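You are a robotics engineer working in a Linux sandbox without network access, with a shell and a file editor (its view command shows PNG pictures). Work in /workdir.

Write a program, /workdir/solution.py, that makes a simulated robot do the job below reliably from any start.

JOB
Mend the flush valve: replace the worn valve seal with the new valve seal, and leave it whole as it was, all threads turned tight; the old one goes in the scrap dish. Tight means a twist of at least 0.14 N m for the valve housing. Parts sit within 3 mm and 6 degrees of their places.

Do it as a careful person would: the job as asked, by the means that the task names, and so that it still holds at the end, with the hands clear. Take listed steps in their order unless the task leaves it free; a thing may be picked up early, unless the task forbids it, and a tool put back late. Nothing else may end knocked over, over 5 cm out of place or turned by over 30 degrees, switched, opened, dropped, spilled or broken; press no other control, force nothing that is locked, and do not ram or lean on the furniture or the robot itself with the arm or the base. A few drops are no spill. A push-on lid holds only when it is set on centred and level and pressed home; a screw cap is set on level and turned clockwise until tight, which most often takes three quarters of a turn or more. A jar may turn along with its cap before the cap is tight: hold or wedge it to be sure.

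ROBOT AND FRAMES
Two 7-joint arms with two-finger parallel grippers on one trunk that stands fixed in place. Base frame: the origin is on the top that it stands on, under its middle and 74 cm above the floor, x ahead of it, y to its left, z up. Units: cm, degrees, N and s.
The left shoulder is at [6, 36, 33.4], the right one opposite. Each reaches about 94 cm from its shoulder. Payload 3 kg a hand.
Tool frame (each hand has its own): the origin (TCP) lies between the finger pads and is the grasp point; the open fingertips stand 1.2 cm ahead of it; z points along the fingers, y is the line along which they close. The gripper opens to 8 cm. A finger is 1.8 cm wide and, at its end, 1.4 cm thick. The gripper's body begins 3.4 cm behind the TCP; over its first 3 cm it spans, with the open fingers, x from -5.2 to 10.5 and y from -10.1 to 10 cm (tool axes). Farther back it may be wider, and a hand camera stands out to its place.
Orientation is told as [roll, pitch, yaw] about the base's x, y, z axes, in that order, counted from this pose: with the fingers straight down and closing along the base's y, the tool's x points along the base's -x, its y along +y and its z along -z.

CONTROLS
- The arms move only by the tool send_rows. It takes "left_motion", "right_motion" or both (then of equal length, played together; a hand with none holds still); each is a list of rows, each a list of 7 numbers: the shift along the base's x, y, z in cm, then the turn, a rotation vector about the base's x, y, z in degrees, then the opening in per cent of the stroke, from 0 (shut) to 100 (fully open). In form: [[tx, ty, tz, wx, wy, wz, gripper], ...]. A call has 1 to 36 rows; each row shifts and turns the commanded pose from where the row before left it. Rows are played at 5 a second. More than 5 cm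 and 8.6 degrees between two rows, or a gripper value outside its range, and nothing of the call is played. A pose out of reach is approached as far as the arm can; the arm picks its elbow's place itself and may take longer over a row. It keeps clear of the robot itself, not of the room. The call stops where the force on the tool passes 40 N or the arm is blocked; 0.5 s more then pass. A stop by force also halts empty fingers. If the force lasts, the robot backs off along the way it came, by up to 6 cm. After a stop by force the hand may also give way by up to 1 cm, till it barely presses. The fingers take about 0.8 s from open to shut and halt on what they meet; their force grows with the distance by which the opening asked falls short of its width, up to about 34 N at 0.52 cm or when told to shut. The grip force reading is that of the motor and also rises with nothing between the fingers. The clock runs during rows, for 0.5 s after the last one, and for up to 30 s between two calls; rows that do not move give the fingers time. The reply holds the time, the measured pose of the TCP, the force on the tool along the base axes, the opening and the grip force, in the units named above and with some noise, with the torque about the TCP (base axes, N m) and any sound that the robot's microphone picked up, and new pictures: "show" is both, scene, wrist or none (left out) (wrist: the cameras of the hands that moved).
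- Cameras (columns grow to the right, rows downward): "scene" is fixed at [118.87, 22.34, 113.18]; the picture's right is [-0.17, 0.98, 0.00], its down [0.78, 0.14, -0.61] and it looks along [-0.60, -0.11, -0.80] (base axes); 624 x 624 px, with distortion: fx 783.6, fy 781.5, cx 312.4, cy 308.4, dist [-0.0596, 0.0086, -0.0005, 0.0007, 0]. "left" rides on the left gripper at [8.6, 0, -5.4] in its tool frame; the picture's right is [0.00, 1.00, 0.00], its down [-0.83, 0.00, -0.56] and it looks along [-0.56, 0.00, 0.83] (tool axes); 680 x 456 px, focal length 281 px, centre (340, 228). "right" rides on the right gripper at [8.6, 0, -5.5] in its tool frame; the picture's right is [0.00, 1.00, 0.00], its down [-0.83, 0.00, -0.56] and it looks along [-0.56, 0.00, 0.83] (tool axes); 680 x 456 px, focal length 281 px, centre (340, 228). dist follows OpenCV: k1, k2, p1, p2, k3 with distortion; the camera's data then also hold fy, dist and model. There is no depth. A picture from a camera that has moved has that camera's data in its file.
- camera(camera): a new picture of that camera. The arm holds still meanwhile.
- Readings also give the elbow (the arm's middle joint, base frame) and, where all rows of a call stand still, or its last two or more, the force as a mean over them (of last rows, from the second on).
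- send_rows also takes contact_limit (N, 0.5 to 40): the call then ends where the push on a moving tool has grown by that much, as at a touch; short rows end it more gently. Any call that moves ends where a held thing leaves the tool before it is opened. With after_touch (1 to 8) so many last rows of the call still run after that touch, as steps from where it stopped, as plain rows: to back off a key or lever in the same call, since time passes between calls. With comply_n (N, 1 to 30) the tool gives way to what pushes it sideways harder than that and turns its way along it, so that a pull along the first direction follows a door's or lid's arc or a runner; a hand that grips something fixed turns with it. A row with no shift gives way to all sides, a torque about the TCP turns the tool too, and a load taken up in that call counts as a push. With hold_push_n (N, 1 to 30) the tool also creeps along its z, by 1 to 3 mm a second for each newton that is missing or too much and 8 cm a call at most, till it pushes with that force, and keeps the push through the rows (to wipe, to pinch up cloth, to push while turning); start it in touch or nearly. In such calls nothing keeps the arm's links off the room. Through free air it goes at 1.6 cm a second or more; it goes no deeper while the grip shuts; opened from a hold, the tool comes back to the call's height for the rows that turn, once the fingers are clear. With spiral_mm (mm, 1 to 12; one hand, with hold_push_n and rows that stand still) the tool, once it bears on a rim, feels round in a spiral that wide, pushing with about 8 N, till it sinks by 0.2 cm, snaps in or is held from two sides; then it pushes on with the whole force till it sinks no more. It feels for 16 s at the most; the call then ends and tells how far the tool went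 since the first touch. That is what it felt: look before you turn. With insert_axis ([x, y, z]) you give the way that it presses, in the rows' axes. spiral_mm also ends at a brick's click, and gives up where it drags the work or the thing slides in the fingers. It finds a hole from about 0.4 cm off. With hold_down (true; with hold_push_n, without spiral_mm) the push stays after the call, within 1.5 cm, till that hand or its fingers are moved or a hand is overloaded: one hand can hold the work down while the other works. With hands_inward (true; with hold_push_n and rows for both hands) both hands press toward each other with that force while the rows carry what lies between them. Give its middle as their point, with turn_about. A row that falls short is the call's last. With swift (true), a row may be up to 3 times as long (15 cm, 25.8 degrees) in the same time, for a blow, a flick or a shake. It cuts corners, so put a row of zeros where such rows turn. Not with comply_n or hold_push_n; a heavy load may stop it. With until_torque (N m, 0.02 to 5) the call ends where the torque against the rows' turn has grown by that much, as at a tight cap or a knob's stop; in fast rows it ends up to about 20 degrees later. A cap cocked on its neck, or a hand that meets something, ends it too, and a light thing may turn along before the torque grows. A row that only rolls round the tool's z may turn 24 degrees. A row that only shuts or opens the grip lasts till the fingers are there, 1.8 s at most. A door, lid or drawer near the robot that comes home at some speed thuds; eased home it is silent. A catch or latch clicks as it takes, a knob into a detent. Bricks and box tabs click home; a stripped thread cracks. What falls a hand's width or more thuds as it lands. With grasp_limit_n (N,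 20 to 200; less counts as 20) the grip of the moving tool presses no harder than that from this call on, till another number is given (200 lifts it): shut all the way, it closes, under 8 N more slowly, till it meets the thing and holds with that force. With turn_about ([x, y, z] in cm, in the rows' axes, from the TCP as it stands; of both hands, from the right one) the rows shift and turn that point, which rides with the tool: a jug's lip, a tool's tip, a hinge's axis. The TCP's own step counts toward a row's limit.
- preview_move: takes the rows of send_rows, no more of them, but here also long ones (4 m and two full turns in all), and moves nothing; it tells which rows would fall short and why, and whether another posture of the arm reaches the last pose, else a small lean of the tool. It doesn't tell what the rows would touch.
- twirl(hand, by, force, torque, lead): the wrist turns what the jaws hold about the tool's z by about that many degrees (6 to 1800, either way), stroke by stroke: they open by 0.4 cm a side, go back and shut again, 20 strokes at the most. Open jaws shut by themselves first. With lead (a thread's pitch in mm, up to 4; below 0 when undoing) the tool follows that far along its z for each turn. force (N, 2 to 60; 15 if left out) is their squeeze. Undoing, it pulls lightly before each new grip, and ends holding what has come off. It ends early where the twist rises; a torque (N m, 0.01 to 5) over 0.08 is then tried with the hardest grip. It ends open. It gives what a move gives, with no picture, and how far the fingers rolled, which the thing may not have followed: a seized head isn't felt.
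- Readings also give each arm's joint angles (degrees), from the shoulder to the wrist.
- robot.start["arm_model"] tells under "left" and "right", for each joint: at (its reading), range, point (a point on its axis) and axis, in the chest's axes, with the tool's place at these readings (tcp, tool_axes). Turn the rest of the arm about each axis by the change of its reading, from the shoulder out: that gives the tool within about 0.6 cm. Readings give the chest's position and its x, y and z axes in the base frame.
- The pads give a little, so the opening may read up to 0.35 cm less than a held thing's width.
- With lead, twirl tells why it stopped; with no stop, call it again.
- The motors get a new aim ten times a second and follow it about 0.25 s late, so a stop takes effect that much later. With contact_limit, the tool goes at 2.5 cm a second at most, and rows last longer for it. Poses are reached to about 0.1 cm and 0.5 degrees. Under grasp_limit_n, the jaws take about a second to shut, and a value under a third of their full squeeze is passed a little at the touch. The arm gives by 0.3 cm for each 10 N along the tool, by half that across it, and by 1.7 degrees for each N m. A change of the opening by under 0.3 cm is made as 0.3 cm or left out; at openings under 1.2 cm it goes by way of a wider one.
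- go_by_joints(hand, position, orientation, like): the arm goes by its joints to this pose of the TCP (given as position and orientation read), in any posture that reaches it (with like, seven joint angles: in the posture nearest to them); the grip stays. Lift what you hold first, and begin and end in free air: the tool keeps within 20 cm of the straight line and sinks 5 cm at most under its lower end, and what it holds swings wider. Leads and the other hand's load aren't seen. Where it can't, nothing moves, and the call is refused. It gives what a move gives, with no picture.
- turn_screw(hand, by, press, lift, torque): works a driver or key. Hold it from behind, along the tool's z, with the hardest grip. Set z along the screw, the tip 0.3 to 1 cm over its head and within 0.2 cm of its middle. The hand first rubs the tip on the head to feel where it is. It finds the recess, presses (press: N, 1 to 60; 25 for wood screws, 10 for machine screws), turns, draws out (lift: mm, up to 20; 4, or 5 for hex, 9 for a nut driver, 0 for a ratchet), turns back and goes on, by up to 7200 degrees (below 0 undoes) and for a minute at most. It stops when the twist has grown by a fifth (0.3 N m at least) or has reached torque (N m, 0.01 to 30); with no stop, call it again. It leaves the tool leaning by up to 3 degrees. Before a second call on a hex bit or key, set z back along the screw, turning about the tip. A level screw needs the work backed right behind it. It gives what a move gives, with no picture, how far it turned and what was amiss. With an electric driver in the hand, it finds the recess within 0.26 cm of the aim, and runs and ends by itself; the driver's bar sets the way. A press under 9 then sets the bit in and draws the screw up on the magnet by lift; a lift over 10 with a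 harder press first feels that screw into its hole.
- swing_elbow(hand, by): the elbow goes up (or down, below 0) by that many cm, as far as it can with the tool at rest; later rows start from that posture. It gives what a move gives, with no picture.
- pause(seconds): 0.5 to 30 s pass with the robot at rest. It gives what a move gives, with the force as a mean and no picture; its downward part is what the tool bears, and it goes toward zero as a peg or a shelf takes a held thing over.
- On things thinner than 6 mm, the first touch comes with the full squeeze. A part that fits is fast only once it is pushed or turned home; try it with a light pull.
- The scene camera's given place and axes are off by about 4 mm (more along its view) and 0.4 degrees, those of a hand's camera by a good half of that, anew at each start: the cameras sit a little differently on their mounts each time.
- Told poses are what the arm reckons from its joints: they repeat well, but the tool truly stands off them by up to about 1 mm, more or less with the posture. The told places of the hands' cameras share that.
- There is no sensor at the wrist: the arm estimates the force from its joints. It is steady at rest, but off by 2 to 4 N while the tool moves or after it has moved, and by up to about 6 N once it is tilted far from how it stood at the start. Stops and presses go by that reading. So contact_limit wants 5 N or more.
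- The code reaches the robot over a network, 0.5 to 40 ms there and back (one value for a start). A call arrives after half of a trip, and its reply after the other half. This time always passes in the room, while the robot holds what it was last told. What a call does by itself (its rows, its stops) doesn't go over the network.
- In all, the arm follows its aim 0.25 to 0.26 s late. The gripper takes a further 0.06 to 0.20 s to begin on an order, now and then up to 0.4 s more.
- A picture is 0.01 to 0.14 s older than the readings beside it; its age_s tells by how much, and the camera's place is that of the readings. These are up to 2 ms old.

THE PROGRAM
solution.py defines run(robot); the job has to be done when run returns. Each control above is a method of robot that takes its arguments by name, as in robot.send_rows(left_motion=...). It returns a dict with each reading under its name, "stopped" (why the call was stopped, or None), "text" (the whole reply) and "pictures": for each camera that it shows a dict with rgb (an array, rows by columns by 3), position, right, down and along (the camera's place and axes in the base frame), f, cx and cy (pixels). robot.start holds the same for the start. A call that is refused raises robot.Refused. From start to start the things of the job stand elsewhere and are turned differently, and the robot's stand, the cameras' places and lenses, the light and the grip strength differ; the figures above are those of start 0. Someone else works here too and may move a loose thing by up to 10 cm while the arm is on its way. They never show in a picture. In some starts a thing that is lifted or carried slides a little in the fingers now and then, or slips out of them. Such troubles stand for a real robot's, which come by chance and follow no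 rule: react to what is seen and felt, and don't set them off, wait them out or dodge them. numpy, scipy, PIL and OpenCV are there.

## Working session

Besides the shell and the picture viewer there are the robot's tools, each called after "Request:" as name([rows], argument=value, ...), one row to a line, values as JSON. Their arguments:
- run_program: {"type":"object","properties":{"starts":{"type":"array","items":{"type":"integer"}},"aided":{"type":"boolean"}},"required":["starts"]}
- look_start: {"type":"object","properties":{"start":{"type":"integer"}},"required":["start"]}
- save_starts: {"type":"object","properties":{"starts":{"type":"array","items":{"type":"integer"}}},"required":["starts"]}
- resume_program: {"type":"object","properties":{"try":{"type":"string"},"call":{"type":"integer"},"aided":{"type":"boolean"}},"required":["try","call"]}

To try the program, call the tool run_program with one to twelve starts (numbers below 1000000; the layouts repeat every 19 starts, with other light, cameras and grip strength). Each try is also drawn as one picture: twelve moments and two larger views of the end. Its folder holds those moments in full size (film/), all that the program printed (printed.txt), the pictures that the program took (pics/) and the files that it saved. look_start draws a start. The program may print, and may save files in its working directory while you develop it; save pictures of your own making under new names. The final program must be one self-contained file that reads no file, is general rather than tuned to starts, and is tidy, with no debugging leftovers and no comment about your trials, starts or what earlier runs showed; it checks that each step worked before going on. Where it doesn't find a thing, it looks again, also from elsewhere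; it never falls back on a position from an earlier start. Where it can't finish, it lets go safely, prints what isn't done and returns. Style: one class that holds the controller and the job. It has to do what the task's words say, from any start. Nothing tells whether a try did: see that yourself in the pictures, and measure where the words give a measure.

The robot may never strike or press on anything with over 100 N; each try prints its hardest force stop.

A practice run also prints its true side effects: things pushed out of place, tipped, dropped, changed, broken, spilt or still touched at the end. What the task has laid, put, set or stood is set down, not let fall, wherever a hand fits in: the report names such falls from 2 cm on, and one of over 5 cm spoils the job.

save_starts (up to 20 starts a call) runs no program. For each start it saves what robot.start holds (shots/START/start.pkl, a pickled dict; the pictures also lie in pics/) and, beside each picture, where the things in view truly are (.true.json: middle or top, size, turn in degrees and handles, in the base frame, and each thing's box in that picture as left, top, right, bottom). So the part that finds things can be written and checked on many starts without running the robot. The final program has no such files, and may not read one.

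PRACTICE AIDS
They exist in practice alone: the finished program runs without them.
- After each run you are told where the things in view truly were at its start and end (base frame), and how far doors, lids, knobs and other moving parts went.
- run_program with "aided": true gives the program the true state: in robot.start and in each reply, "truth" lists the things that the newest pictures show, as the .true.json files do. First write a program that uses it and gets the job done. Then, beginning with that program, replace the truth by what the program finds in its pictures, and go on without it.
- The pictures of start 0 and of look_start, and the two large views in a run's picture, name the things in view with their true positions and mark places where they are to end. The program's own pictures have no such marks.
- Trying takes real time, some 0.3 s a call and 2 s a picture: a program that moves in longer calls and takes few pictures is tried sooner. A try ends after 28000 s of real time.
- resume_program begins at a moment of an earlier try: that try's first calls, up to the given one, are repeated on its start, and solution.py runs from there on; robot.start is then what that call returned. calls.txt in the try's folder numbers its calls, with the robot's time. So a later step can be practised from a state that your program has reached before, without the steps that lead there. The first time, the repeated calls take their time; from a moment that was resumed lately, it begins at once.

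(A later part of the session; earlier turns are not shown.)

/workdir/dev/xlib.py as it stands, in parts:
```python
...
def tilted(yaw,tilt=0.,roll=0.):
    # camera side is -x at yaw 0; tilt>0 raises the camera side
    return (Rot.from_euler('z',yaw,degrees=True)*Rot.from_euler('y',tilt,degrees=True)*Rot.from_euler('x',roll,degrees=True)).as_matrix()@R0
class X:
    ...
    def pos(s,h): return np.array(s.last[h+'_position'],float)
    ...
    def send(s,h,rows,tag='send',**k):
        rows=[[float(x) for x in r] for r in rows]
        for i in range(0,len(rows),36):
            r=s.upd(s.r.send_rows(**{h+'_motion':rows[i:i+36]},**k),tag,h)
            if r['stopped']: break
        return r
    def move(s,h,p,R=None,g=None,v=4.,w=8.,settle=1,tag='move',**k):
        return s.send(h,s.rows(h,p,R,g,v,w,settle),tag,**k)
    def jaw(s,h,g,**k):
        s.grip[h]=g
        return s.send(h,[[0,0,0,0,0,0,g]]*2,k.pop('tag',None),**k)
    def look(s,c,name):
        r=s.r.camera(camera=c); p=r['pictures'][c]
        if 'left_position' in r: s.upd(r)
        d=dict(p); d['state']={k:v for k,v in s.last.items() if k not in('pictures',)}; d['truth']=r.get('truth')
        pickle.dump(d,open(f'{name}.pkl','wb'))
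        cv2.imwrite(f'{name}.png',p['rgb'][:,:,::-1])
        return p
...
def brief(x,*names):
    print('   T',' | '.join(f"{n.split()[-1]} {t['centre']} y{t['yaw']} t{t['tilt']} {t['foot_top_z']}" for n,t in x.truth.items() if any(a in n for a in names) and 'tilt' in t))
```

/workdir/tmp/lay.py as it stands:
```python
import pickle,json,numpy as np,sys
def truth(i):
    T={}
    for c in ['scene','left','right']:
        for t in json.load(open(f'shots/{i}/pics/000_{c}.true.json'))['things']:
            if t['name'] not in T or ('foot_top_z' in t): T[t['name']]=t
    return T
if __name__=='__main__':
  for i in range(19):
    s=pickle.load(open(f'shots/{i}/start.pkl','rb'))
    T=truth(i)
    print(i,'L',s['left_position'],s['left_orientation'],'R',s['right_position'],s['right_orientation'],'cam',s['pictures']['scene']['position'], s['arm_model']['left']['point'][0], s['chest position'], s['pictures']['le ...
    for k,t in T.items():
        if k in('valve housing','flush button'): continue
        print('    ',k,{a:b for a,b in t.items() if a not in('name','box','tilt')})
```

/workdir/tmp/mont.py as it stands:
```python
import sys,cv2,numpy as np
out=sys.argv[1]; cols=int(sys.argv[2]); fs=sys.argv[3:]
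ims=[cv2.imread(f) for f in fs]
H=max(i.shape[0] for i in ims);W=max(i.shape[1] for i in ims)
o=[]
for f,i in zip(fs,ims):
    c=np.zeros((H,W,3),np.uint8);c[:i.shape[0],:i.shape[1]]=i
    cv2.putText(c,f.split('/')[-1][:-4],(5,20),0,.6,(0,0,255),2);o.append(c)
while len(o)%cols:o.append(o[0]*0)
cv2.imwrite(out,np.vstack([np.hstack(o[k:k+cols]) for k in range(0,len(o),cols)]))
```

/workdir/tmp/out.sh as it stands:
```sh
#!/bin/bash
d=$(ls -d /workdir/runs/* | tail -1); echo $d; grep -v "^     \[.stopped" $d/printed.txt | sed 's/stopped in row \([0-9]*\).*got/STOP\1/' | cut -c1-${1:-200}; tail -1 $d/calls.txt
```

View /workdir/tmp/m.png

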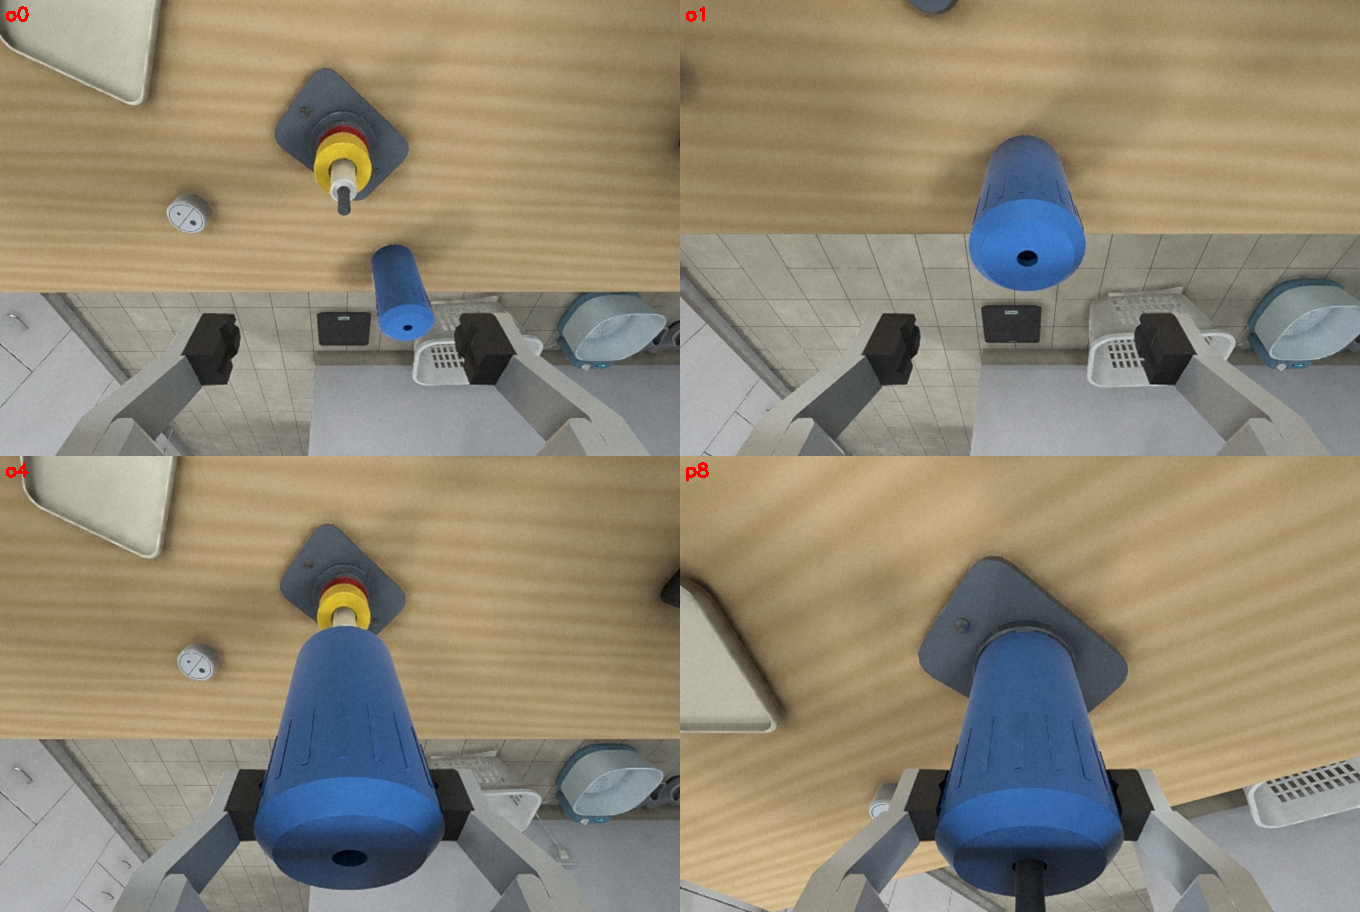

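```bash
cd /workdir; cat > dev/e15.py <<'EOF'
def run(robot):
    x=X(robot); h='right'; o='left'
    x.grip={'left':60,'right':0}
    N=dict(tag=None)
    x.jaw(h,90); x.move(h,x.pos(h)+[0,0,9],**N); x.look(h,'q0'); brief(x,'base','housing')
    P=np.array([58,-31.9,0.]); R=tilted(0)
    x.move(h,P+[0,0,20],R,**N); x.move(h,P+[0,0,8],g=75,**N); x.look(h,'q1'); brief(x,'button')
    x.move(h,P+[0,0,1.4],v=.5,contact_limit=6); x.look(h,'q2'); x.jaw(h,0,tag='jaw'); x.move(h,P+[0,0,19],v=2);x.look(h,'q3'); brief(x,'button')
    V=np.array([50.3,-14.5,0])
    x.move(h,V+[0,0,19],tilted(-22),v=3);x.look(h,'q4'); brief(x,'housing','base','button')
    for d in [0.5,0.4,0.3,0.2,0.1,0.0]:
        off=np.array(x.truth['flush button']['centre'])-x.pos(h); off[2]=0
        V=np.array(x.truth['valve base']['centre'])*[1,1,0]
        print('=== offset',d,off)
        x.move(h,V-off+[0,d,16],v=2,**N)
        x.move(h,V-off+[0,d,16],v=2)
        r=x.move(h,V-off+[0,d,14.2],v=.2,contact_limit=12)
        x.look(h,'q_%d'%(d*100)); brief(x,'base','button')
        if x.pos(h)[2]<14.85: break
        x.move(h,[*x.pos(h)[:2],16],v=1,**N)
        x.look(h,'q_%db'%(d*100)); brief(x,'base','button')
    for i in range(14):
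        r=x.send(h,[[0,0,-.1,0,0,0,0]]*2+[[0]*7]*2)
        if r['stopped'] or r[h+'_force'][2]>30: break
    x.look(h,'q5'); brief(x,'base','button')
    x.send(h,[[0,0,.3,0,0,0,0]]*3+[[0]*7]*2)
    x.jaw(h,80); x.move(h,x.pos(h)+[0,0,8]); x.look(h,'q6'); brief(x,'base','button','housing')
EOF
cat dev/xlib.py dev/e15.py > solution.py
```

```text
(no output)
```

Request:
resume_program(try="runs/016_start16", call=378, aided=true)

```text
start 16: the program ran to its end; ended at 587 s after 61 calls; force stops 0; side effects: none; picture: runs/017_start16/film.png
truly, at the start (base frame, cm): valve base middle [49.8, -15.3, 6.9], turned 46.0 degrees; new valve seal middle [39.6, -35.1, 1.1], turned 62.0 degrees; valve housing middle [49.8, -15.3, 7.3], turned 46.0 degrees; flush button middle [49.8, -15.3, 13.4], turned 46.0 degrees; scrap dish top [46.8, 24.8, 0.4], turned -105.0 degrees; spares tray middle [39.6, -35.1, 0.6], turned 62.0 degrees; scrap dish middle [46.8, 24.8, 1.1], turned 75.0 degrees; valve leaflet middle [22.7, 5.3, 13.3], turned 97.0 degrees
truly, at the end (base frame, cm): valve base middle [50.1, -15.3, 6.9], turned 24.0 degrees; valve housing middle [50.1, -15.3, 7.3], turned 18.0 degrees; flush button middle [50.1, -15.3, 13.4], turned 24.0 degrees; worn valve seal middle [46.9, 25.1, 1.1], turned 45.0 degrees; scrap dish top [46.8, 24.8, 0.4], turned -105.0 degrees; spares tray middle [39.6, -35.1, 0.6], turned 62.0 degrees; valve leaflet middle [22.7, 5.3, 13.3], turned 97.0 degrees; scrap dish middle [46.8, 24.8, 1.1], turned 75.0 degrees
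0 t0 [0.0, 13.8] | button [50.5, -14.4, 15.5] y24.0 t0 [14.5, 16.5]
=== offset 0.0 [ 0.1  -0.05  0.  ]
move t 568.0 stop None [50.27, -14.37, 15.96] [-0.2, -0.1, -22.0] [0.7, 0.2, -1.3] [0.14, -0.02, -0.01] 4.1 38.7 [29.4, 7.0, -3.2, 138.7, 0.3, 34.4, 47.9]
move t 570.6 stop None [50.33, -14.33, 14.15] [-0.2, -0.1, -22.0] [-0.1, -0.4, -0.4] [0.06, -0.13, -0.03] 4.1 38.9 [29.3, 9.6, -3.1, 138.7, 0.6, 31.8, 47.7]
   T base [50.4, -14.4, 6.9] y24.0 t0 [0.0, 13.8] | button [50.4, -14.4, 13.7] y24.0 t0 [12.7, 14.6]
send t 571.9 stop None [50.34, -14.34, 14.0] [-0.2, -0.1, -22.0] [0.0, 0.1, -0.3] [0.04, -0.1, -0.04] 4.1 39.4 [29.3, 9.8, -3.1, 138.7, 0.6, 31.6, 47.7]
send t 573.2 stop None [50.34, -14.32, 13.98] [-0.1, -0.1, -22.0] [0.3, -2.1, 4.5] [0.08, -0.06, -0.02] 4.1 38.6 [29.2, 9.8, -3.1, 138.8, 0.7, 31.5, 47.7]
send t 574.6 stop None [50.39, -14.32, 13.97] [-0.1, -0.1, -22.0] [-2.0, -1.6, 9.0] [0.05, -0.05, -0.02] 4.1 39.3 [29.2, 9.9, -3.1, 138.7, 0.7, 31.4, 47.6]
send t 575.9 stop None [50.39, -14.31, 13.97] [0.0, -0.2, -22.0] [-1.0, -1.6, 12.9] [0.04, -0.02, -0.02] 4.1 38.5 [29.2, 9.8, -3.1, 138.8, 0.7, 31.2, 47.6]
send t 577.2 stop None [50.41, -14.31, 13.96] [0.0, -0.3, -22.0] [-1.9, -2.8, 17.1] [-0.02, -0.05, -0.02] 4.1 38.7 [29.2, 9.9, -3.1, 138.8, 0.6, 31.2, 47.7]
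send t 578.5 stop None [50.39, -14.3, 13.85] [0.0, -0.2, -22.0] [-4.4, -3.1, 21.5] [0.01, 0.07, 0.0] 4.1 38.6 [29.2, 10.0, -3.0, 138.8, 0.7, 31.1, 47.6]
     ['heard: snap']
send t 579.9 stop None [50.4, -14.29, 13.85] [0.0, -0.3, -22.0] [-5.0, -3.1, 24.6] [-0.05, 0.05, -0.02] 4.1 39.2 [29.2, 10.0, -3.0, 138.8, 0.7, 31.0, 47.6]
send t 581.2 stop None [50.44, -14.27, 13.85] [0.0, -0.4, -22.0] [-5.3, -4.6, 28.6] [-0.11, 0.02, -0.03] 4.1 38.6 [29.2, 10.1, -3.1, 138.7, 0.6, 30.9, 47.7]
send t 582.5 stop None [50.52, -14.28, 13.87] [0.1, -0.5, -22.0] [-6.6, -3.0, 33.3] [-0.11, 0.04, -0.04] 4.1 39.3 [29.3, 10.1, -3.1, 138.7, 0.5, 30.8, 47.8]
   T base [50.6, -14.3, 6.9] y24.0 t0 [0.0, 13.8] | button [50.6, -14.3, 13.4] y24.0 t0 [12.4, 14.3]
send t 584.1 stop None [50.51, -14.28, 13.87] [0.0, -0.5, -21.9] [1.1, 0.3, 12.4] [-0.05, -0.12, -0.05] 4.08 38.8 [29.2, 10.1, -3.1, 138.7, 0.4, 30.9, 47.8]
move t 586.9 stop None [50.29, -14.3, 21.27] [-0.2, -0.1, -21.9] [0.6, 1.2, -0.1] [-0.07, 0.04, -0.1] 6.38 0.1 [29.0, 0.7, -2.9, 137.1, -0.3, 42.3, 48.3]
   T base [50.1, -15.3, 6.9] y24.0 t0 [0.0, 13.8] | housing [50.1, -15.3, 7.3] y18.0 t0 [2.2, 12.4] | button [50.1, -15.3, 13.4] y24.0 t0 [12.4, 14.3]
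```

```bash
cd /workdir; tmp/out.sh 150 | head -42; python tmp/mont.py tmp/m.png 2 runs/017_start16/q0.png runs/017_start16/q1.png runs/017_start16/q4.png runs/017_start16/q6.png; tail -1 runs/017_start16/calls.txt
```

```text
/workdir/runs/017_start16
   T base [50.3, -14.5, 6.9] y24.0 t0 [0.0, 13.8] | housing [50.3, -14.5, 7.3] y18.0 t0 [2.2, 12.4]
   T button [58.0, -31.9, 1.0] y46.0 t0 [0.0, 1.9]
move t 534.3 stop None [57.98, -31.99, 1.45] [0.2, 0.1, -0.1] [0.9, 0.7, 0.3] [0.02, -0.03, 0.07] 6.03 0.1 [13.5, 31.8, -7.4, 130.1, 12.8, 18.9, -4.8]
jaw t 536.0 stop None [57.98, -31.99, 1.45] [0.2, 0.1, -0.1] [1.0, 0.5, 0.5] [0.04, -0.03, 0.06] 4.1 39.0 [13.5, 31.8, -7.4, 130.1, 12.7, 18.9, -4.8]
move t 538.5 stop None [57.98, -31.85, 19.0] [0.2, 0.1, -0.1] [-0.2, 0.4, 0.3] [0.11, -0.11, -0.07] 4.1 39.0 [17.8, 7.6, -13.2, 132.3, 3.0, 40.5, 2.5]
   T button [58.1, -31.9, 18.5] y46.0 t0 [17.6, 19.5]
move t 540.7 stop None [50.27, -14.47, 18.97] [-0.1, 0.2, -21.6] [1.1, -0.4, -0.9] [0.1, -0.05, -0.09] 4.1 39.1 [30.0, 3.3, -4.0, 138.0, 0.5, 39.0, 47
   T base [50.3, -14.5, 6.9] y24.0 t0 [0.0, 13.8] | housing [50.3, -14.5, 7.3] y18.0 t0 [2.2, 12.4] | button [50.3, -14.5, 18.5] y24.0 t0 [17.5, 19.5]
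=== offset 0.5 [ 0.03 -0.03  0.  ]
move t 542.8 stop None [50.31, -13.93, 16.04] [-0.2, -0.1, -21.9] [0.0, 0.9, -0.4] [-0.11, -0.11, -0.07] 4.1 38.9 [30.2, 7.2, -3.6, 138.2, 0.4, 34.7, 
move t 545.0 stop STOP9 [50.34, -13.97, 15.21] [-0.2, -0.1, -21.9] [-1.0, -0.2, 0.9] [-0.09, -0.03, 0.0] 4.1 38.8 [30.1, 8.3, -3.5, 138.3, 0.5, 33.5, 
   T base [50.3, -14.5, 6.9] y24.0 t0 [0.0, 13.8] | button [50.4, -14.0, 14.7] y24.0 t0 [13.8, 15.7]
   T base [50.3, -14.5, 6.9] y24.0 t0 [0.0, 13.8] | button [50.4, -14.0, 15.5] y24.0 t0 [14.5, 16.4]
=== offset 0.4 [ 0.08 -0.04  0.  ]
move t 547.9 stop None [50.19, -14.09, 15.98] [-0.2, -0.1, -21.9] [-0.7, 0.6, 0.0] [0.01, -0.11, -0.07] 4.1 39.2 [30.0, 7.1, -3.5, 138.6, 0.4, 34.5, 4
move t 549.9 stop STOP8 [50.22, -14.06, 15.24] [-0.2, -0.1, -22.0] [-0.3, 0.4, 1.2] [0.05, -0.08, 0.04] 4.1 38.8 [29.9, 8.1, -3.4, 138.6, 0.5, 33.4, 4
   T base [50.3, -14.5, 6.9] y24.0 t0 [0.0, 13.8] | button [50.3, -14.1, 14.7] y24.0 t0 [13.8, 15.7]
   T base [50.3, -14.5, 6.9] y24.0 t0 [0.0, 13.8] | button [50.3, -14.1, 15.5] y24.0 t0 [14.5, 16.5]
=== offset 0.3 [ 0.11 -0.04  0.  ]
move t 552.8 stop None [50.23, -14.21, 15.98] [-0.2, -0.1, -22.0] [0.0, 1.5, 0.1] [-0.13, -0.03, -0.01] 4.1 38.6 [29.8, 7.1, -3.5, 138.6, 0.4, 34.5, 4
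move t 554.9 stop STOP8 [50.27, -14.16, 15.18] [-0.2, -0.1, -22.0] [0.7, 0.7, 0.0] [-0.04, 0.11, 0.01] 4.1 38.5 [29.7, 8.2, -3.4, 138.6, 0.5, 33.3, 48
   T base [50.4, -14.4, 6.9] y24.0 t0 [0.0, 13.8] | button [50.3, -14.2, 14.7] y24.0 t0 [13.7, 15.7]
   T base [50.4, -14.4, 6.9] y24.0 t0 [0.0, 13.8] | button [50.3, -14.2, 15.5] y24.0 t0 [14.6, 16.5]
=== offset 0.2 [ 0.07 -0.04  0.  ]
move t 557.8 stop None [50.39, -14.17, 15.98] [-0.2, -0.1, -22.0] [-0.2, 0.5, -0.8] [-0.02, -0.02, -0.15] 4.1 39.3 [29.7, 7.3, -3.4, 138.3, 0.4, 34.6,
move t 559.9 stop STOP8 [50.39, -14.22, 15.16] [-0.2, -0.1, -22.0] [0.7, -0.6, 1.1] [0.12, 0.11, -0.09] 4.1 38.9 [29.6, 8.3, -3.3, 138.4, 0.5, 33.4, 4
   T base [50.4, -14.4, 6.9] y24.0 t0 [0.0, 13.8] | button [50.4, -14.2, 14.7] y24.0 t0 [13.7, 15.6]
   T base [50.4, -14.4, 6.9] y24.0 t0 [0.0, 13.8] | button [50.4, -14.2, 15.5] y24.0 t0 [14.5, 16.5]
=== offset 0.1 [0.05 0.03 0.  ]
move t 562.8 stop None [50.36, -14.36, 16.07] [-0.2, -0.1, -22.0] [0.4, 0.2, -1.3] [0.12, 0.14, -0.14] 4.1 38.6 [29.5, 7.0, -3.4, 138.5, 0.3, 34.6, 47
move t 565.2 stop STOP9 [50.41, -14.34, 15.04] [-0.2, -0.1, -22.0] [1.1, 0.3, -1.4] [0.13, 0.08, -0.03] 4.1 38.6 [29.4, 8.4, -3.3, 138.5, 0.5, 33.2, 4
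   T base [50.4, -14.4, 6.9] y24.0 t0 [0.0, 13.8] | button [50.5, -14.4, 14.6] y24.0 t0 [13.6, 15.5]
   T base [50.4, -14.4, 6.9] y24.0 t0 [0.0, 13.8] | button [50.5, -14.4, 15.5] y24.0 t0 [14.5, 16.5]
=== offset 0.0 [ 0.1  -0.05  0.  ]
move t 568.0 stop None [50.27, -14.37, 15.96] [-0.2, -0.1, -22.0] [0.7, 0.2, -1.3] [0.14, -0.02, -0.01] 4.1 38.7 [29.4, 7.0, -3.2, 138.7, 0.3, 34.4, 4
move t 570.6 stop None [50.33, -14.33, 14.15] [-0.2, -0.1, -22.0] [-0.1, -0.4, -0.4] [0.06, -0.13, -0.03] 4.1 38.9 [29.3, 9.6, -3.1, 138.7, 0.6, 31.8,
   T base [50.4, -14.4, 6.9] y24.0 t0 [0.0, 13.8] | button [50.4, -14.4, 13.7] y24.0 t0 [12.7, 14.6]
send t 571.9 stop None [50.34, -14.34, 14.0] [-0.2, -0.1, -22.0] [0.0, 0.1, -0.3] [0.04, -0.1, -0.04] 4.1 39.4 [29.3, 9.8, -3.1, 138.7, 0.6, 31.6, 47.
send t 573.2 stop None [50.34, -14.32, 13.98] [-0.1, -0.1, -22.0] [0.3, -2.1, 4.5] [0.08, -0.06, -0.02] 4.1 38.6 [29.2, 9.8, -3.1, 138.8, 0.7, 31.5, 4
send t 574.6 stop None [50.39, -14.32, 13.97] [-0.1, -0.1, -22.0] [-2.0, -1.6, 9.0] [0.05, -0.05, -0.02] 4.1 39.3 [29.2, 9.9, -3.1, 138.7, 0.7, 31.4, 
send t 575.9 stop None [50.39, -14.31, 13.97] [0.0, -0.2, -22.0] [-1.0, -1.6, 12.9] [0.04, -0.02, -0.02] 4.1 38.5 [29.2, 9.8, -3.1, 138.8, 0.7, 31.2, 
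439 587.0 s camera
```

View /workdir/tmp/m.png

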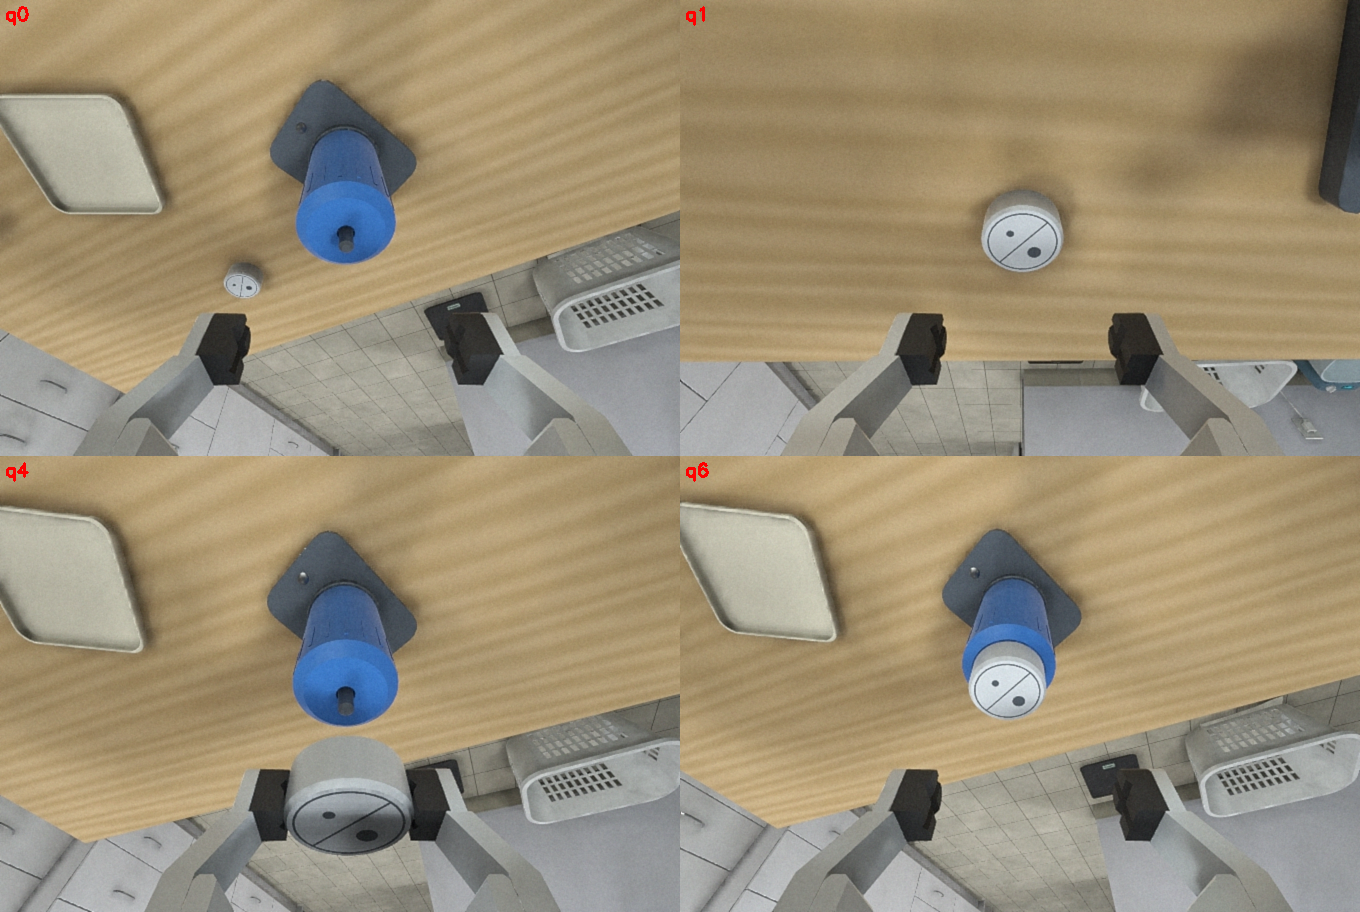

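```bash
cd /workdir; sed -n 378,394p runs/017_start16/calls.txt; cat > dev/e16.py <<'EOF'
def run(robot):
    x=X(robot); h='right'; o='left'
    x.grip={'left':60,'right':0}
    N=dict(tag=None)
    x.look(h,'r0'); brief(x,'housing','base','button')
    for d in [(0,.4),(.3,0),(-.15,-.15),(0,.1)]:
        off=np.array(x.truth['flush button']['centre'])-x.pos(h); off[2]=0
        V=np.array(x.truth['valve base']['centre'])*[1,1,0]
        print('=== offset',d,off)
        x.move(h,V-off+[*d,15.6],v=2,**N)
        x.move(h,V-off+[*d,15.6],v=2)
        r=x.send(h,[[0]*7]*3,hold_push_n=9,spiral_mm=5)
        x.look(h,'r_'); brief(x,'base','button')
        x.move(h,[*x.pos(h)[:2],17],v=1)
        x.look(h,'r_b'); brief(x,'base','button')
EOF
cat dev/xlib.py dev/e16.py > solution.py
```

```text
378 524.9 s camera
379 526.1 s send_rows
380 527.4 s send_rows
381 527.5 s camera
382 529.2 s send_rows
383 530.7 s send_rows
384 530.8 s camera
385 534.3 s send_rows
386 534.3 s camera
387 536.0 s send_rows
388 538.5 s send_rows
389 538.5 s camera
390 540.7 s send_rows
391 540.7 s camera
392 541.9 s send_rows
393 542.8 s send_rows
394 545.0 s send_rows
```

Request:
resume_program(try="runs/017_start16", call=391, aided=true)

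```text
start 16: the program ran to its end; ended at 585 s after 25 calls; force stops 0; side effects: fv button is still touched; picture: runs/018_start16/film.png
truly, at the start (base frame, cm): valve base middle [49.8, -15.3, 6.9], turned 46.0 degrees; new valve seal middle [39.6, -35.1, 1.1], turned 62.0 degrees; valve housing middle [49.8, -15.3, 7.3], turned 46.0 degrees; flush button middle [49.8, -15.3, 13.4], turned 46.0 degrees; scrap dish top [46.8, 24.8, 0.4], turned -105.0 degrees; spares tray middle [39.6, -35.1, 0.6], turned 62.0 degrees; scrap dish middle [46.8, 24.8, 1.1], turned 75.0 degrees; valve leaflet middle [22.7, 5.3, 13.3], turned 97.0 degrees
truly, at the end (base frame, cm): valve base middle [49.8, -15.0, 6.9], turned 24.0 degrees; valve housing middle [49.8, -15.0, 7.3], turned 18.0 degrees; flush button middle [49.8, -15.0, 16.1], turned 24.0 degrees; worn valve seal middle [46.9, 25.1, 1.1], turned 45.0 degrees; scrap dish top [46.8, 24.8, 0.4], turned -105.0 degrees; spares tray middle [39.6, -35.1, 0.6], turned 62.0 degrees; valve leaflet middle [22.7, 5.3, 13.3], turned 97.0 degrees; scrap dish middle [46.8, 24.8, 1.1], turned 75.0 degrees
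 the measured one [50.32, -14.35, 13.99] [0.3, 0.0, -22.0] [1.1, 0.8, 1.7] [-0.05, 0.04, 0.03] 4.1 39.2 [29.2, 9.7, -3.1, 139.0, 1.3, 31.1, 47.0]
     ['the right tool went since the first touch: [-0.14, -0.07, -1.16]', 'stopped in row 3 (right hand): it sank and bears again, or is held from two sides; the commanded pose is now the measured one']
   T base [50.4, -14.4, 6.9] y24.0 t0 [0.0, 13.8] | button [50.4, -14.4, 13.5] y24.0 t0 [12.5, 14.5]
move t 557.6 stop None [50.29, -14.37, 16.99] [0.3, 0.0, -22.0] [0.4, -0.4, -0.9] [0.01, 0.02, -0.12] 4.1 38.5 [29.1, 5.6, -3.1, 138.7, 0.9, 35.4, 47.4]
   T base [50.4, -14.4, 6.9] y24.0 t0 [0.0, 13.8] | button [50.4, -14.4, 16.5] y24.0 t0 [15.6, 17.5]
=== offset (-0.15, -0.15) [ 0.11 -0.03  0.  ]
move t 559.5 stop None [50.19, -14.53, 15.6] [0.3, 0.0, -22.0] [0.7, -0.2, -0.4] [0.04, 0.04, -0.01] 4.1 39.1 [29.0, 7.2, -3.0, 139.3, 1.1, 33.3, 47.1]
send t 562.2 stop stopped in row 3 (right hand): it sank and bears again, or is held from two sides; the commanded pose is now the measured one [50.13, -14.49, 13.98] [0.2, -0.2, -22.1] [0.2, 0.1, 1.2] [0.0, 0.0, 0.03] 4.1 39.3 [29.1, 9.3, -3.0, 139.5, 0.9, 30.9, 47.5]
     ['the right tool went since the first touch: [-0.13, -0.05, -0.99]', 'stopped in row 3 (right hand): it sank and bears again, or is held from two sides; the commanded pose is now the measured one']
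   T base [50.2, -14.5, 6.9] y24.0 t0 [0.0, 13.8] | button [50.2, -14.5, 13.5] y24.0 t0 [12.6, 14.5]
move t 563.8 stop None [50.11, -14.51, 16.98] [0.2, -0.2, -22.1] [1.1, 0.0, -0.6] [-0.02, 0.04, -0.11] 4.1 39.0 [29.0, 5.3, -3.0, 139.2, 0.4, 35.2, 47.8]
   T base [50.2, -14.5, 6.9] y24.0 t0 [0.0, 13.8] | button [50.2, -14.5, 16.5] y24.0 t0 [15.5, 17.4]
=== offset (0, 0.1) [0.09 0.01 0.  ]
move t 565.7 stop None [50.09, -14.48, 15.58] [0.2, -0.2, -22.1] [0.9, 0.4, -0.2] [0.02, 0.0, 0.06] 4.1 39.3 [29.0, 7.1, -2.9, 139.5, 0.6, 33.1, 47.7]
send t 583.6 stop None [49.96, -14.92, 13.99] [0.4, -0.5, -22.1] [3.3, -0.5, 7.0] [0.0, -0.07, 0.06] 4.1 38.7 [28.2, 8.8, -2.5, 140.4, 0.6, 30.2, 47.4]
     ['the right tool went since the first touch: [-0.19, -0.49, 0.0]']
   T base [50.1, -14.9, 6.9] y24.0 t0 [0.0, 13.8] | button [50.0, -14.9, 13.5] y24.0 t0 [12.5, 14.5]
move t 585.2 stop None [49.68, -14.94, 16.58] [0.4, -0.5, -22.1] [0.5, -0.8, -0.7] [-0.07, -0.1, -0.12] 4.1 38.8 [28.3, 5.0, -2.5, 140.6, 0.2, 33.9, 47.7]
   T base [49.8, -15.0, 6.9] y24.0 t0 [0.0, 13.8] | button [49.8, -15.0, 16.1] y24.0 t0 [15.1, 17.1]
```

```bash
cd /workdir; tmp/out.sh 250 | head -14; cat > dev/e17.py <<'EOF'
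def run(robot):
    x=X(robot); h='right'; o='left'
    x.grip={'left':60,'right':0}
    N=dict(tag=None)
    x.look(h,'s0'); brief(x,'housing','base')
    for push,tq in [(10,.3),(20,.3),(20,.4),(30,.5),(30,.7),(30,1.0),(30,1.5)]:
        x.send(h,[[0,0,0,0,0,0,0]]*3,hold_push_n=push,tag=None)
        r=x.send(h,[[0,0,0,0,0,-3,0]]*8+[[0]*7]*2,hold_push_n=push,until_torque=tq)
        x.look(h,f's{push}'); print(push,tq); brief(x,'base','housing')
EOF
cat dev/xlib.py dev/e17.py > solution.py
```

```text
/workdir/runs/018_start16
   T base [50.3, -14.5, 6.9] y24.0 t0 [0.0, 13.8] | housing [50.3, -14.5, 7.3] y18.0 t0 [2.2, 12.4] | button [50.3, -14.5, 18.5] y24.0 t0 [17.5, 19.5]
=== offset (0, 0.4) [ 0.05 -0.05  0.  ]
move t 542.8 stop None [50.23, -14.07, 15.58] [-0.3, -0.1, -21.9] [-0.2, 0.7, 0.0] [-0.02, -0.13, -0.01] 4.1 38.7 [30.1, 7.7, -3.6, 138.5, 0.5, 34.0, 48.1]
send t 548.1 stop stopped in row 3 (right hand): it sank and bears again, or is held from two sides; the commanded pose is now the measured one [50.22, -14.26, 13.99] [0.0, -0.2, -22.0] [-0.5, -0.6, 1.5] [0.06, -0.07, 0.02] 4.1 38.6 [29.7, 9.6, -3.4,
     ['the right tool went since the first touch: [-0.03, -0.2, -1.23]', 'stopped in row 3 (right hand): it sank and bears again, or is held from two sides; the commanded pose is now the measured one']
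   T base [50.3, -14.3, 6.9] y24.0 t0 [0.0, 13.8] | button [50.3, -14.3, 13.5] y24.0 t0 [12.5, 14.5]
move t 549.6 stop None [50.18, -14.27, 17.0] [0.0, -0.2, -22.0] [0.1, -0.1, -0.4] [0.02, -0.03, -0.12] 4.1 39.1 [29.7, 5.6, -3.5, 138.7, 0.3, 35.6, 48.0]
   T base [50.3, -14.3, 6.9] y24.0 t0 [0.0, 13.8] | button [50.3, -14.3, 16.5] y24.0 t0 [15.5, 17.5]
=== offset (0.3, 0) [ 0.12 -0.03  0.  ]
move t 551.5 stop None [50.49, -14.33, 15.64] [0.0, -0.2, -22.0] [0.0, 0.2, 1.0] [0.03, -0.03, -0.01] 4.1 38.9 [29.5, 7.7, -3.4, 138.5, 0.6, 33.7, 47.6]
send t 556.0 stop stopped in row 3 (right hand): it sank and bears again, or is held from two sides; the commanded pose is now the measured one [50.32, -14.35, 13.99] [0.3, 0.0, -22.0] [1.1, 0.8, 1.7] [-0.05, 0.04, 0.03] 4.1 39.2 [29.2, 9.7, -3.1, 13
     ['the right tool went since the first touch: [-0.14, -0.07, -1.16]', 'stopped in row 3 (right hand): it sank and bears again, or is held from two sides; the commanded pose is now the measured one']
   T base [50.4, -14.4, 6.9] y24.0 t0 [0.0, 13.8] | button [50.4, -14.4, 13.5] y24.0 t0 [12.5, 14.5]
```

Request:
resume_program(try="runs/016_start16", call=378, aided=true)

```text
start 16: the program ran to its end; ended at 547 s after 22 calls; force stops 0; side effects: fv housing is still touched; picture: runs/019_start16/film.png
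truly, at the start (base frame, cm): valve base middle [49.8, -15.3, 6.9], turned 46.0 degrees; new valve seal middle [39.6, -35.1, 1.1], turned 62.0 degrees; valve housing middle [49.8, -15.3, 7.3], turned 46.0 degrees; flush button middle [49.8, -15.3, 13.4], turned 46.0 degrees; scrap dish top [46.8, 24.8, 0.4], turned -105.0 degrees; spares tray middle [39.6, -35.1, 0.6], turned 62.0 degrees; scrap dish middle [46.8, 24.8, 1.1], turned 75.0 degrees; valve leaflet middle [22.7, 5.3, 13.3], turned 97.0 degrees
truly, at the end (base frame, cm): valve base middle [51.1, -14.1, 6.9], turned -69.0 degrees; valve housing middle [51.1, -14.1, 7.3], turned -75.0 degrees; flush button middle [58.0, -31.9, 1.0], turned 46.0 degrees; worn valve seal middle [46.9, 25.1, 1.1], turned 45.0 degrees; scrap dish top [46.8, 24.8, 0.4], turned -105.0 degrees; spares tray middle [39.6, -35.1, 0.6], turned 62.0 degrees; valve leaflet middle [22.7, 5.3, 13.3], turned 97.0 degrees; scrap dish middle [46.8, 24.8, 1.1], turned 75.0 degrees
 27.1, 58.1]
     ['stopped in row 3 (right hand): the torque grew by the amount asked; the commanded pose is now the measured one']
10 0.3
   T base [50.4, -14.6, 6.9] y18.0 t0 [0.0, 13.8] | housing [50.4, -14.6, 7.3] y12.0 t0 [2.2, 12.4]
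send t 529.8 stop stopped in row 3 (right hand): the torque grew by the amount asked; the commanded pose is now the measured one [50.33, -14.11, 10.86] [-0.1, 0.0, -38.9] [-0.1, 0.3, -0.6] [0.19, 0.14, -0.04] 5.53 39.0 [34.2, 14.4, -7.4, 138.6, 3.9, 27.3, 62.4]
     ['stopped in row 3 (right hand): the torque grew by the amount asked; the commanded pose is now the measured one']
20 0.3
   T base [50.6, -14.3, 6.9] y13.0 t0 [0.0, 13.8] | housing [50.6, -14.3, 7.3] y7.0 t0 [2.2, 12.4]
send t 532.2 stop stopped in row 3 (right hand): the torque grew by the amount asked; the commanded pose is now the measured one [50.61, -14.14, 10.88] [-0.1, -0.1, -44.3] [0.4, -0.8, 1.0] [0.12, 0.04, -0.04] 5.53 39.0 [35.0, 14.8, -8.3, 138.1, 4.3, 27.5, 67.4]
     ['stopped in row 3 (right hand): the torque grew by the amount asked; the commanded pose is now the measured one']
20 0.4
   T base [50.9, -14.4, 6.9] y8.0 t0 [0.0, 13.8] | housing [50.9, -14.4, 7.3] y2.0 t0 [2.2, 12.4]
send t 534.8 stop stopped in row 3 (right hand): the torque grew by the amount asked; the commanded pose is now the measured one [50.94, -13.86, 10.86] [-0.1, -0.2, -50.1] [-0.6, 0.3, 1.2] [0.14, -0.12, -0.02] 5.53 38.8 [36.1, 15.3, -9.2, 137.2, 4.9, 27.8, 72.9]
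     ['stopped in row 3 (right hand): the torque grew by the amount asked; the commanded pose is now the measured one']
30 0.5
   T base [51.2, -14.1, 6.9] y2.0 t0 [0.0, 13.8] | housing [51.2, -14.1, 7.3] y-4.0 t0 [2.2, 12.4]
send t 540.1 stop None [51.3, -13.8, 10.87] [0.1, -0.1, -73.0] [-0.6, -1.8, 29.6] [-0.07, 0.24, 0.51] 5.53 39.9 [40.0, 16.0, -13.1, 136.5, 7.5, 28.0, 93.8]
30 0.7
   T base [51.4, -14.1, 6.9] y-21.0 t0 [0.0, 13.8] | housing [51.4, -14.1, 7.3] y-27.0 t0 [2.2, 12.4]
send t 543.7 stop None [51.31, -13.74, 10.84] [0.2, 0.1, -97.1] [0.0, 0.4, 28.0] [0.09, 0.03, 0.49] 5.53 38.9 [44.5, 16.4, -17.2, 136.5, 10.2, 28.0, 116.0]
30 1.0
   T base [51.3, -14.1, 6.9] y-45.0 t0 [0.0, 13.8] | housing [51.3, -14.0, 7.3] y-51.0 t0 [2.2, 12.4]
send t 547.4 stop None [51.3, -13.83, 10.83] [0.2, 0.4, -121.2] [0.6, 0.6, 28.4] [0.17, -0.05, 0.47] 5.53 38.7 [81.8, 26.7, -52.5, 134.6, 39.2, 34.4, 119.9]
30 1.5
   T base [51.1, -14.1, 6.9] y-69.0 t0 [0.0, 13.8] | housing [51.1, -14.1, 7.3] y-75.0 t0 [2.2, 12.4]
```

```bash
cd /workdir; python - <<'EOF'
import sys; sys.path.insert(0,'tmp')
from lay import truth
import pickle,numpy as np
for i in range(19):
    s=pickle.load(open(f'shots/{i}/start.pkl','rb')); T=truth(i)
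    g=lambda n:(T[n].get('centre') or T[n].get('top'))[:2]+[T[n]['yaw']] if n in T else None
    print(i,'L',np.round(s['left_position']),s['left_orientation'][2],'R',np.round(s['right_position']),s['right_orientation'][2],'V',g('valve base'),T['valve base']['size'],'S',g('new valve seal'),'D',g('scrap dish'),'Lf',g('valve leaflet'),[ (k,g(k)) for k in T if k.split()[-1] not in('base','seal','dish','leaflet','housing','button','tray')])
s=pickle.load(open('shots/0/start.pkl','rb'))
for k,v in s['arm_model']['right'].items(): print(k,v)
EOF
python tmp/mont.py tmp/m.png 3 shots/{0,2,7,14,9,5}/pics/000_scene.png
```

```text
0 L [50. 45. 35.] 0.1 R [54. -9. 29.] 0.0 V [41.4, 8.8, 59.0] [11.6, 8.4, 13.8] S [14.2, -9.2, 34.0] D [53.3, 24.7, 82.0] Lf [24.3, 25.3, 50.0] []
1 L [56. 37. 27.] -0.1 R [ 63. -21.  33.] 0.0 V [34.0, -1.1, 23.0] [11.6, 8.4, 13.8] S [20.2, -15.6, 16.0] D [59.7, 22.8, 59.0] Lf [25.1, 22.1, 32.0] []Traceback (most recent call last):
  File "<stdin>", line 7, in <module>
  File "<stdin>", line 6, in <lambda>
KeyError: 'yaw'
```

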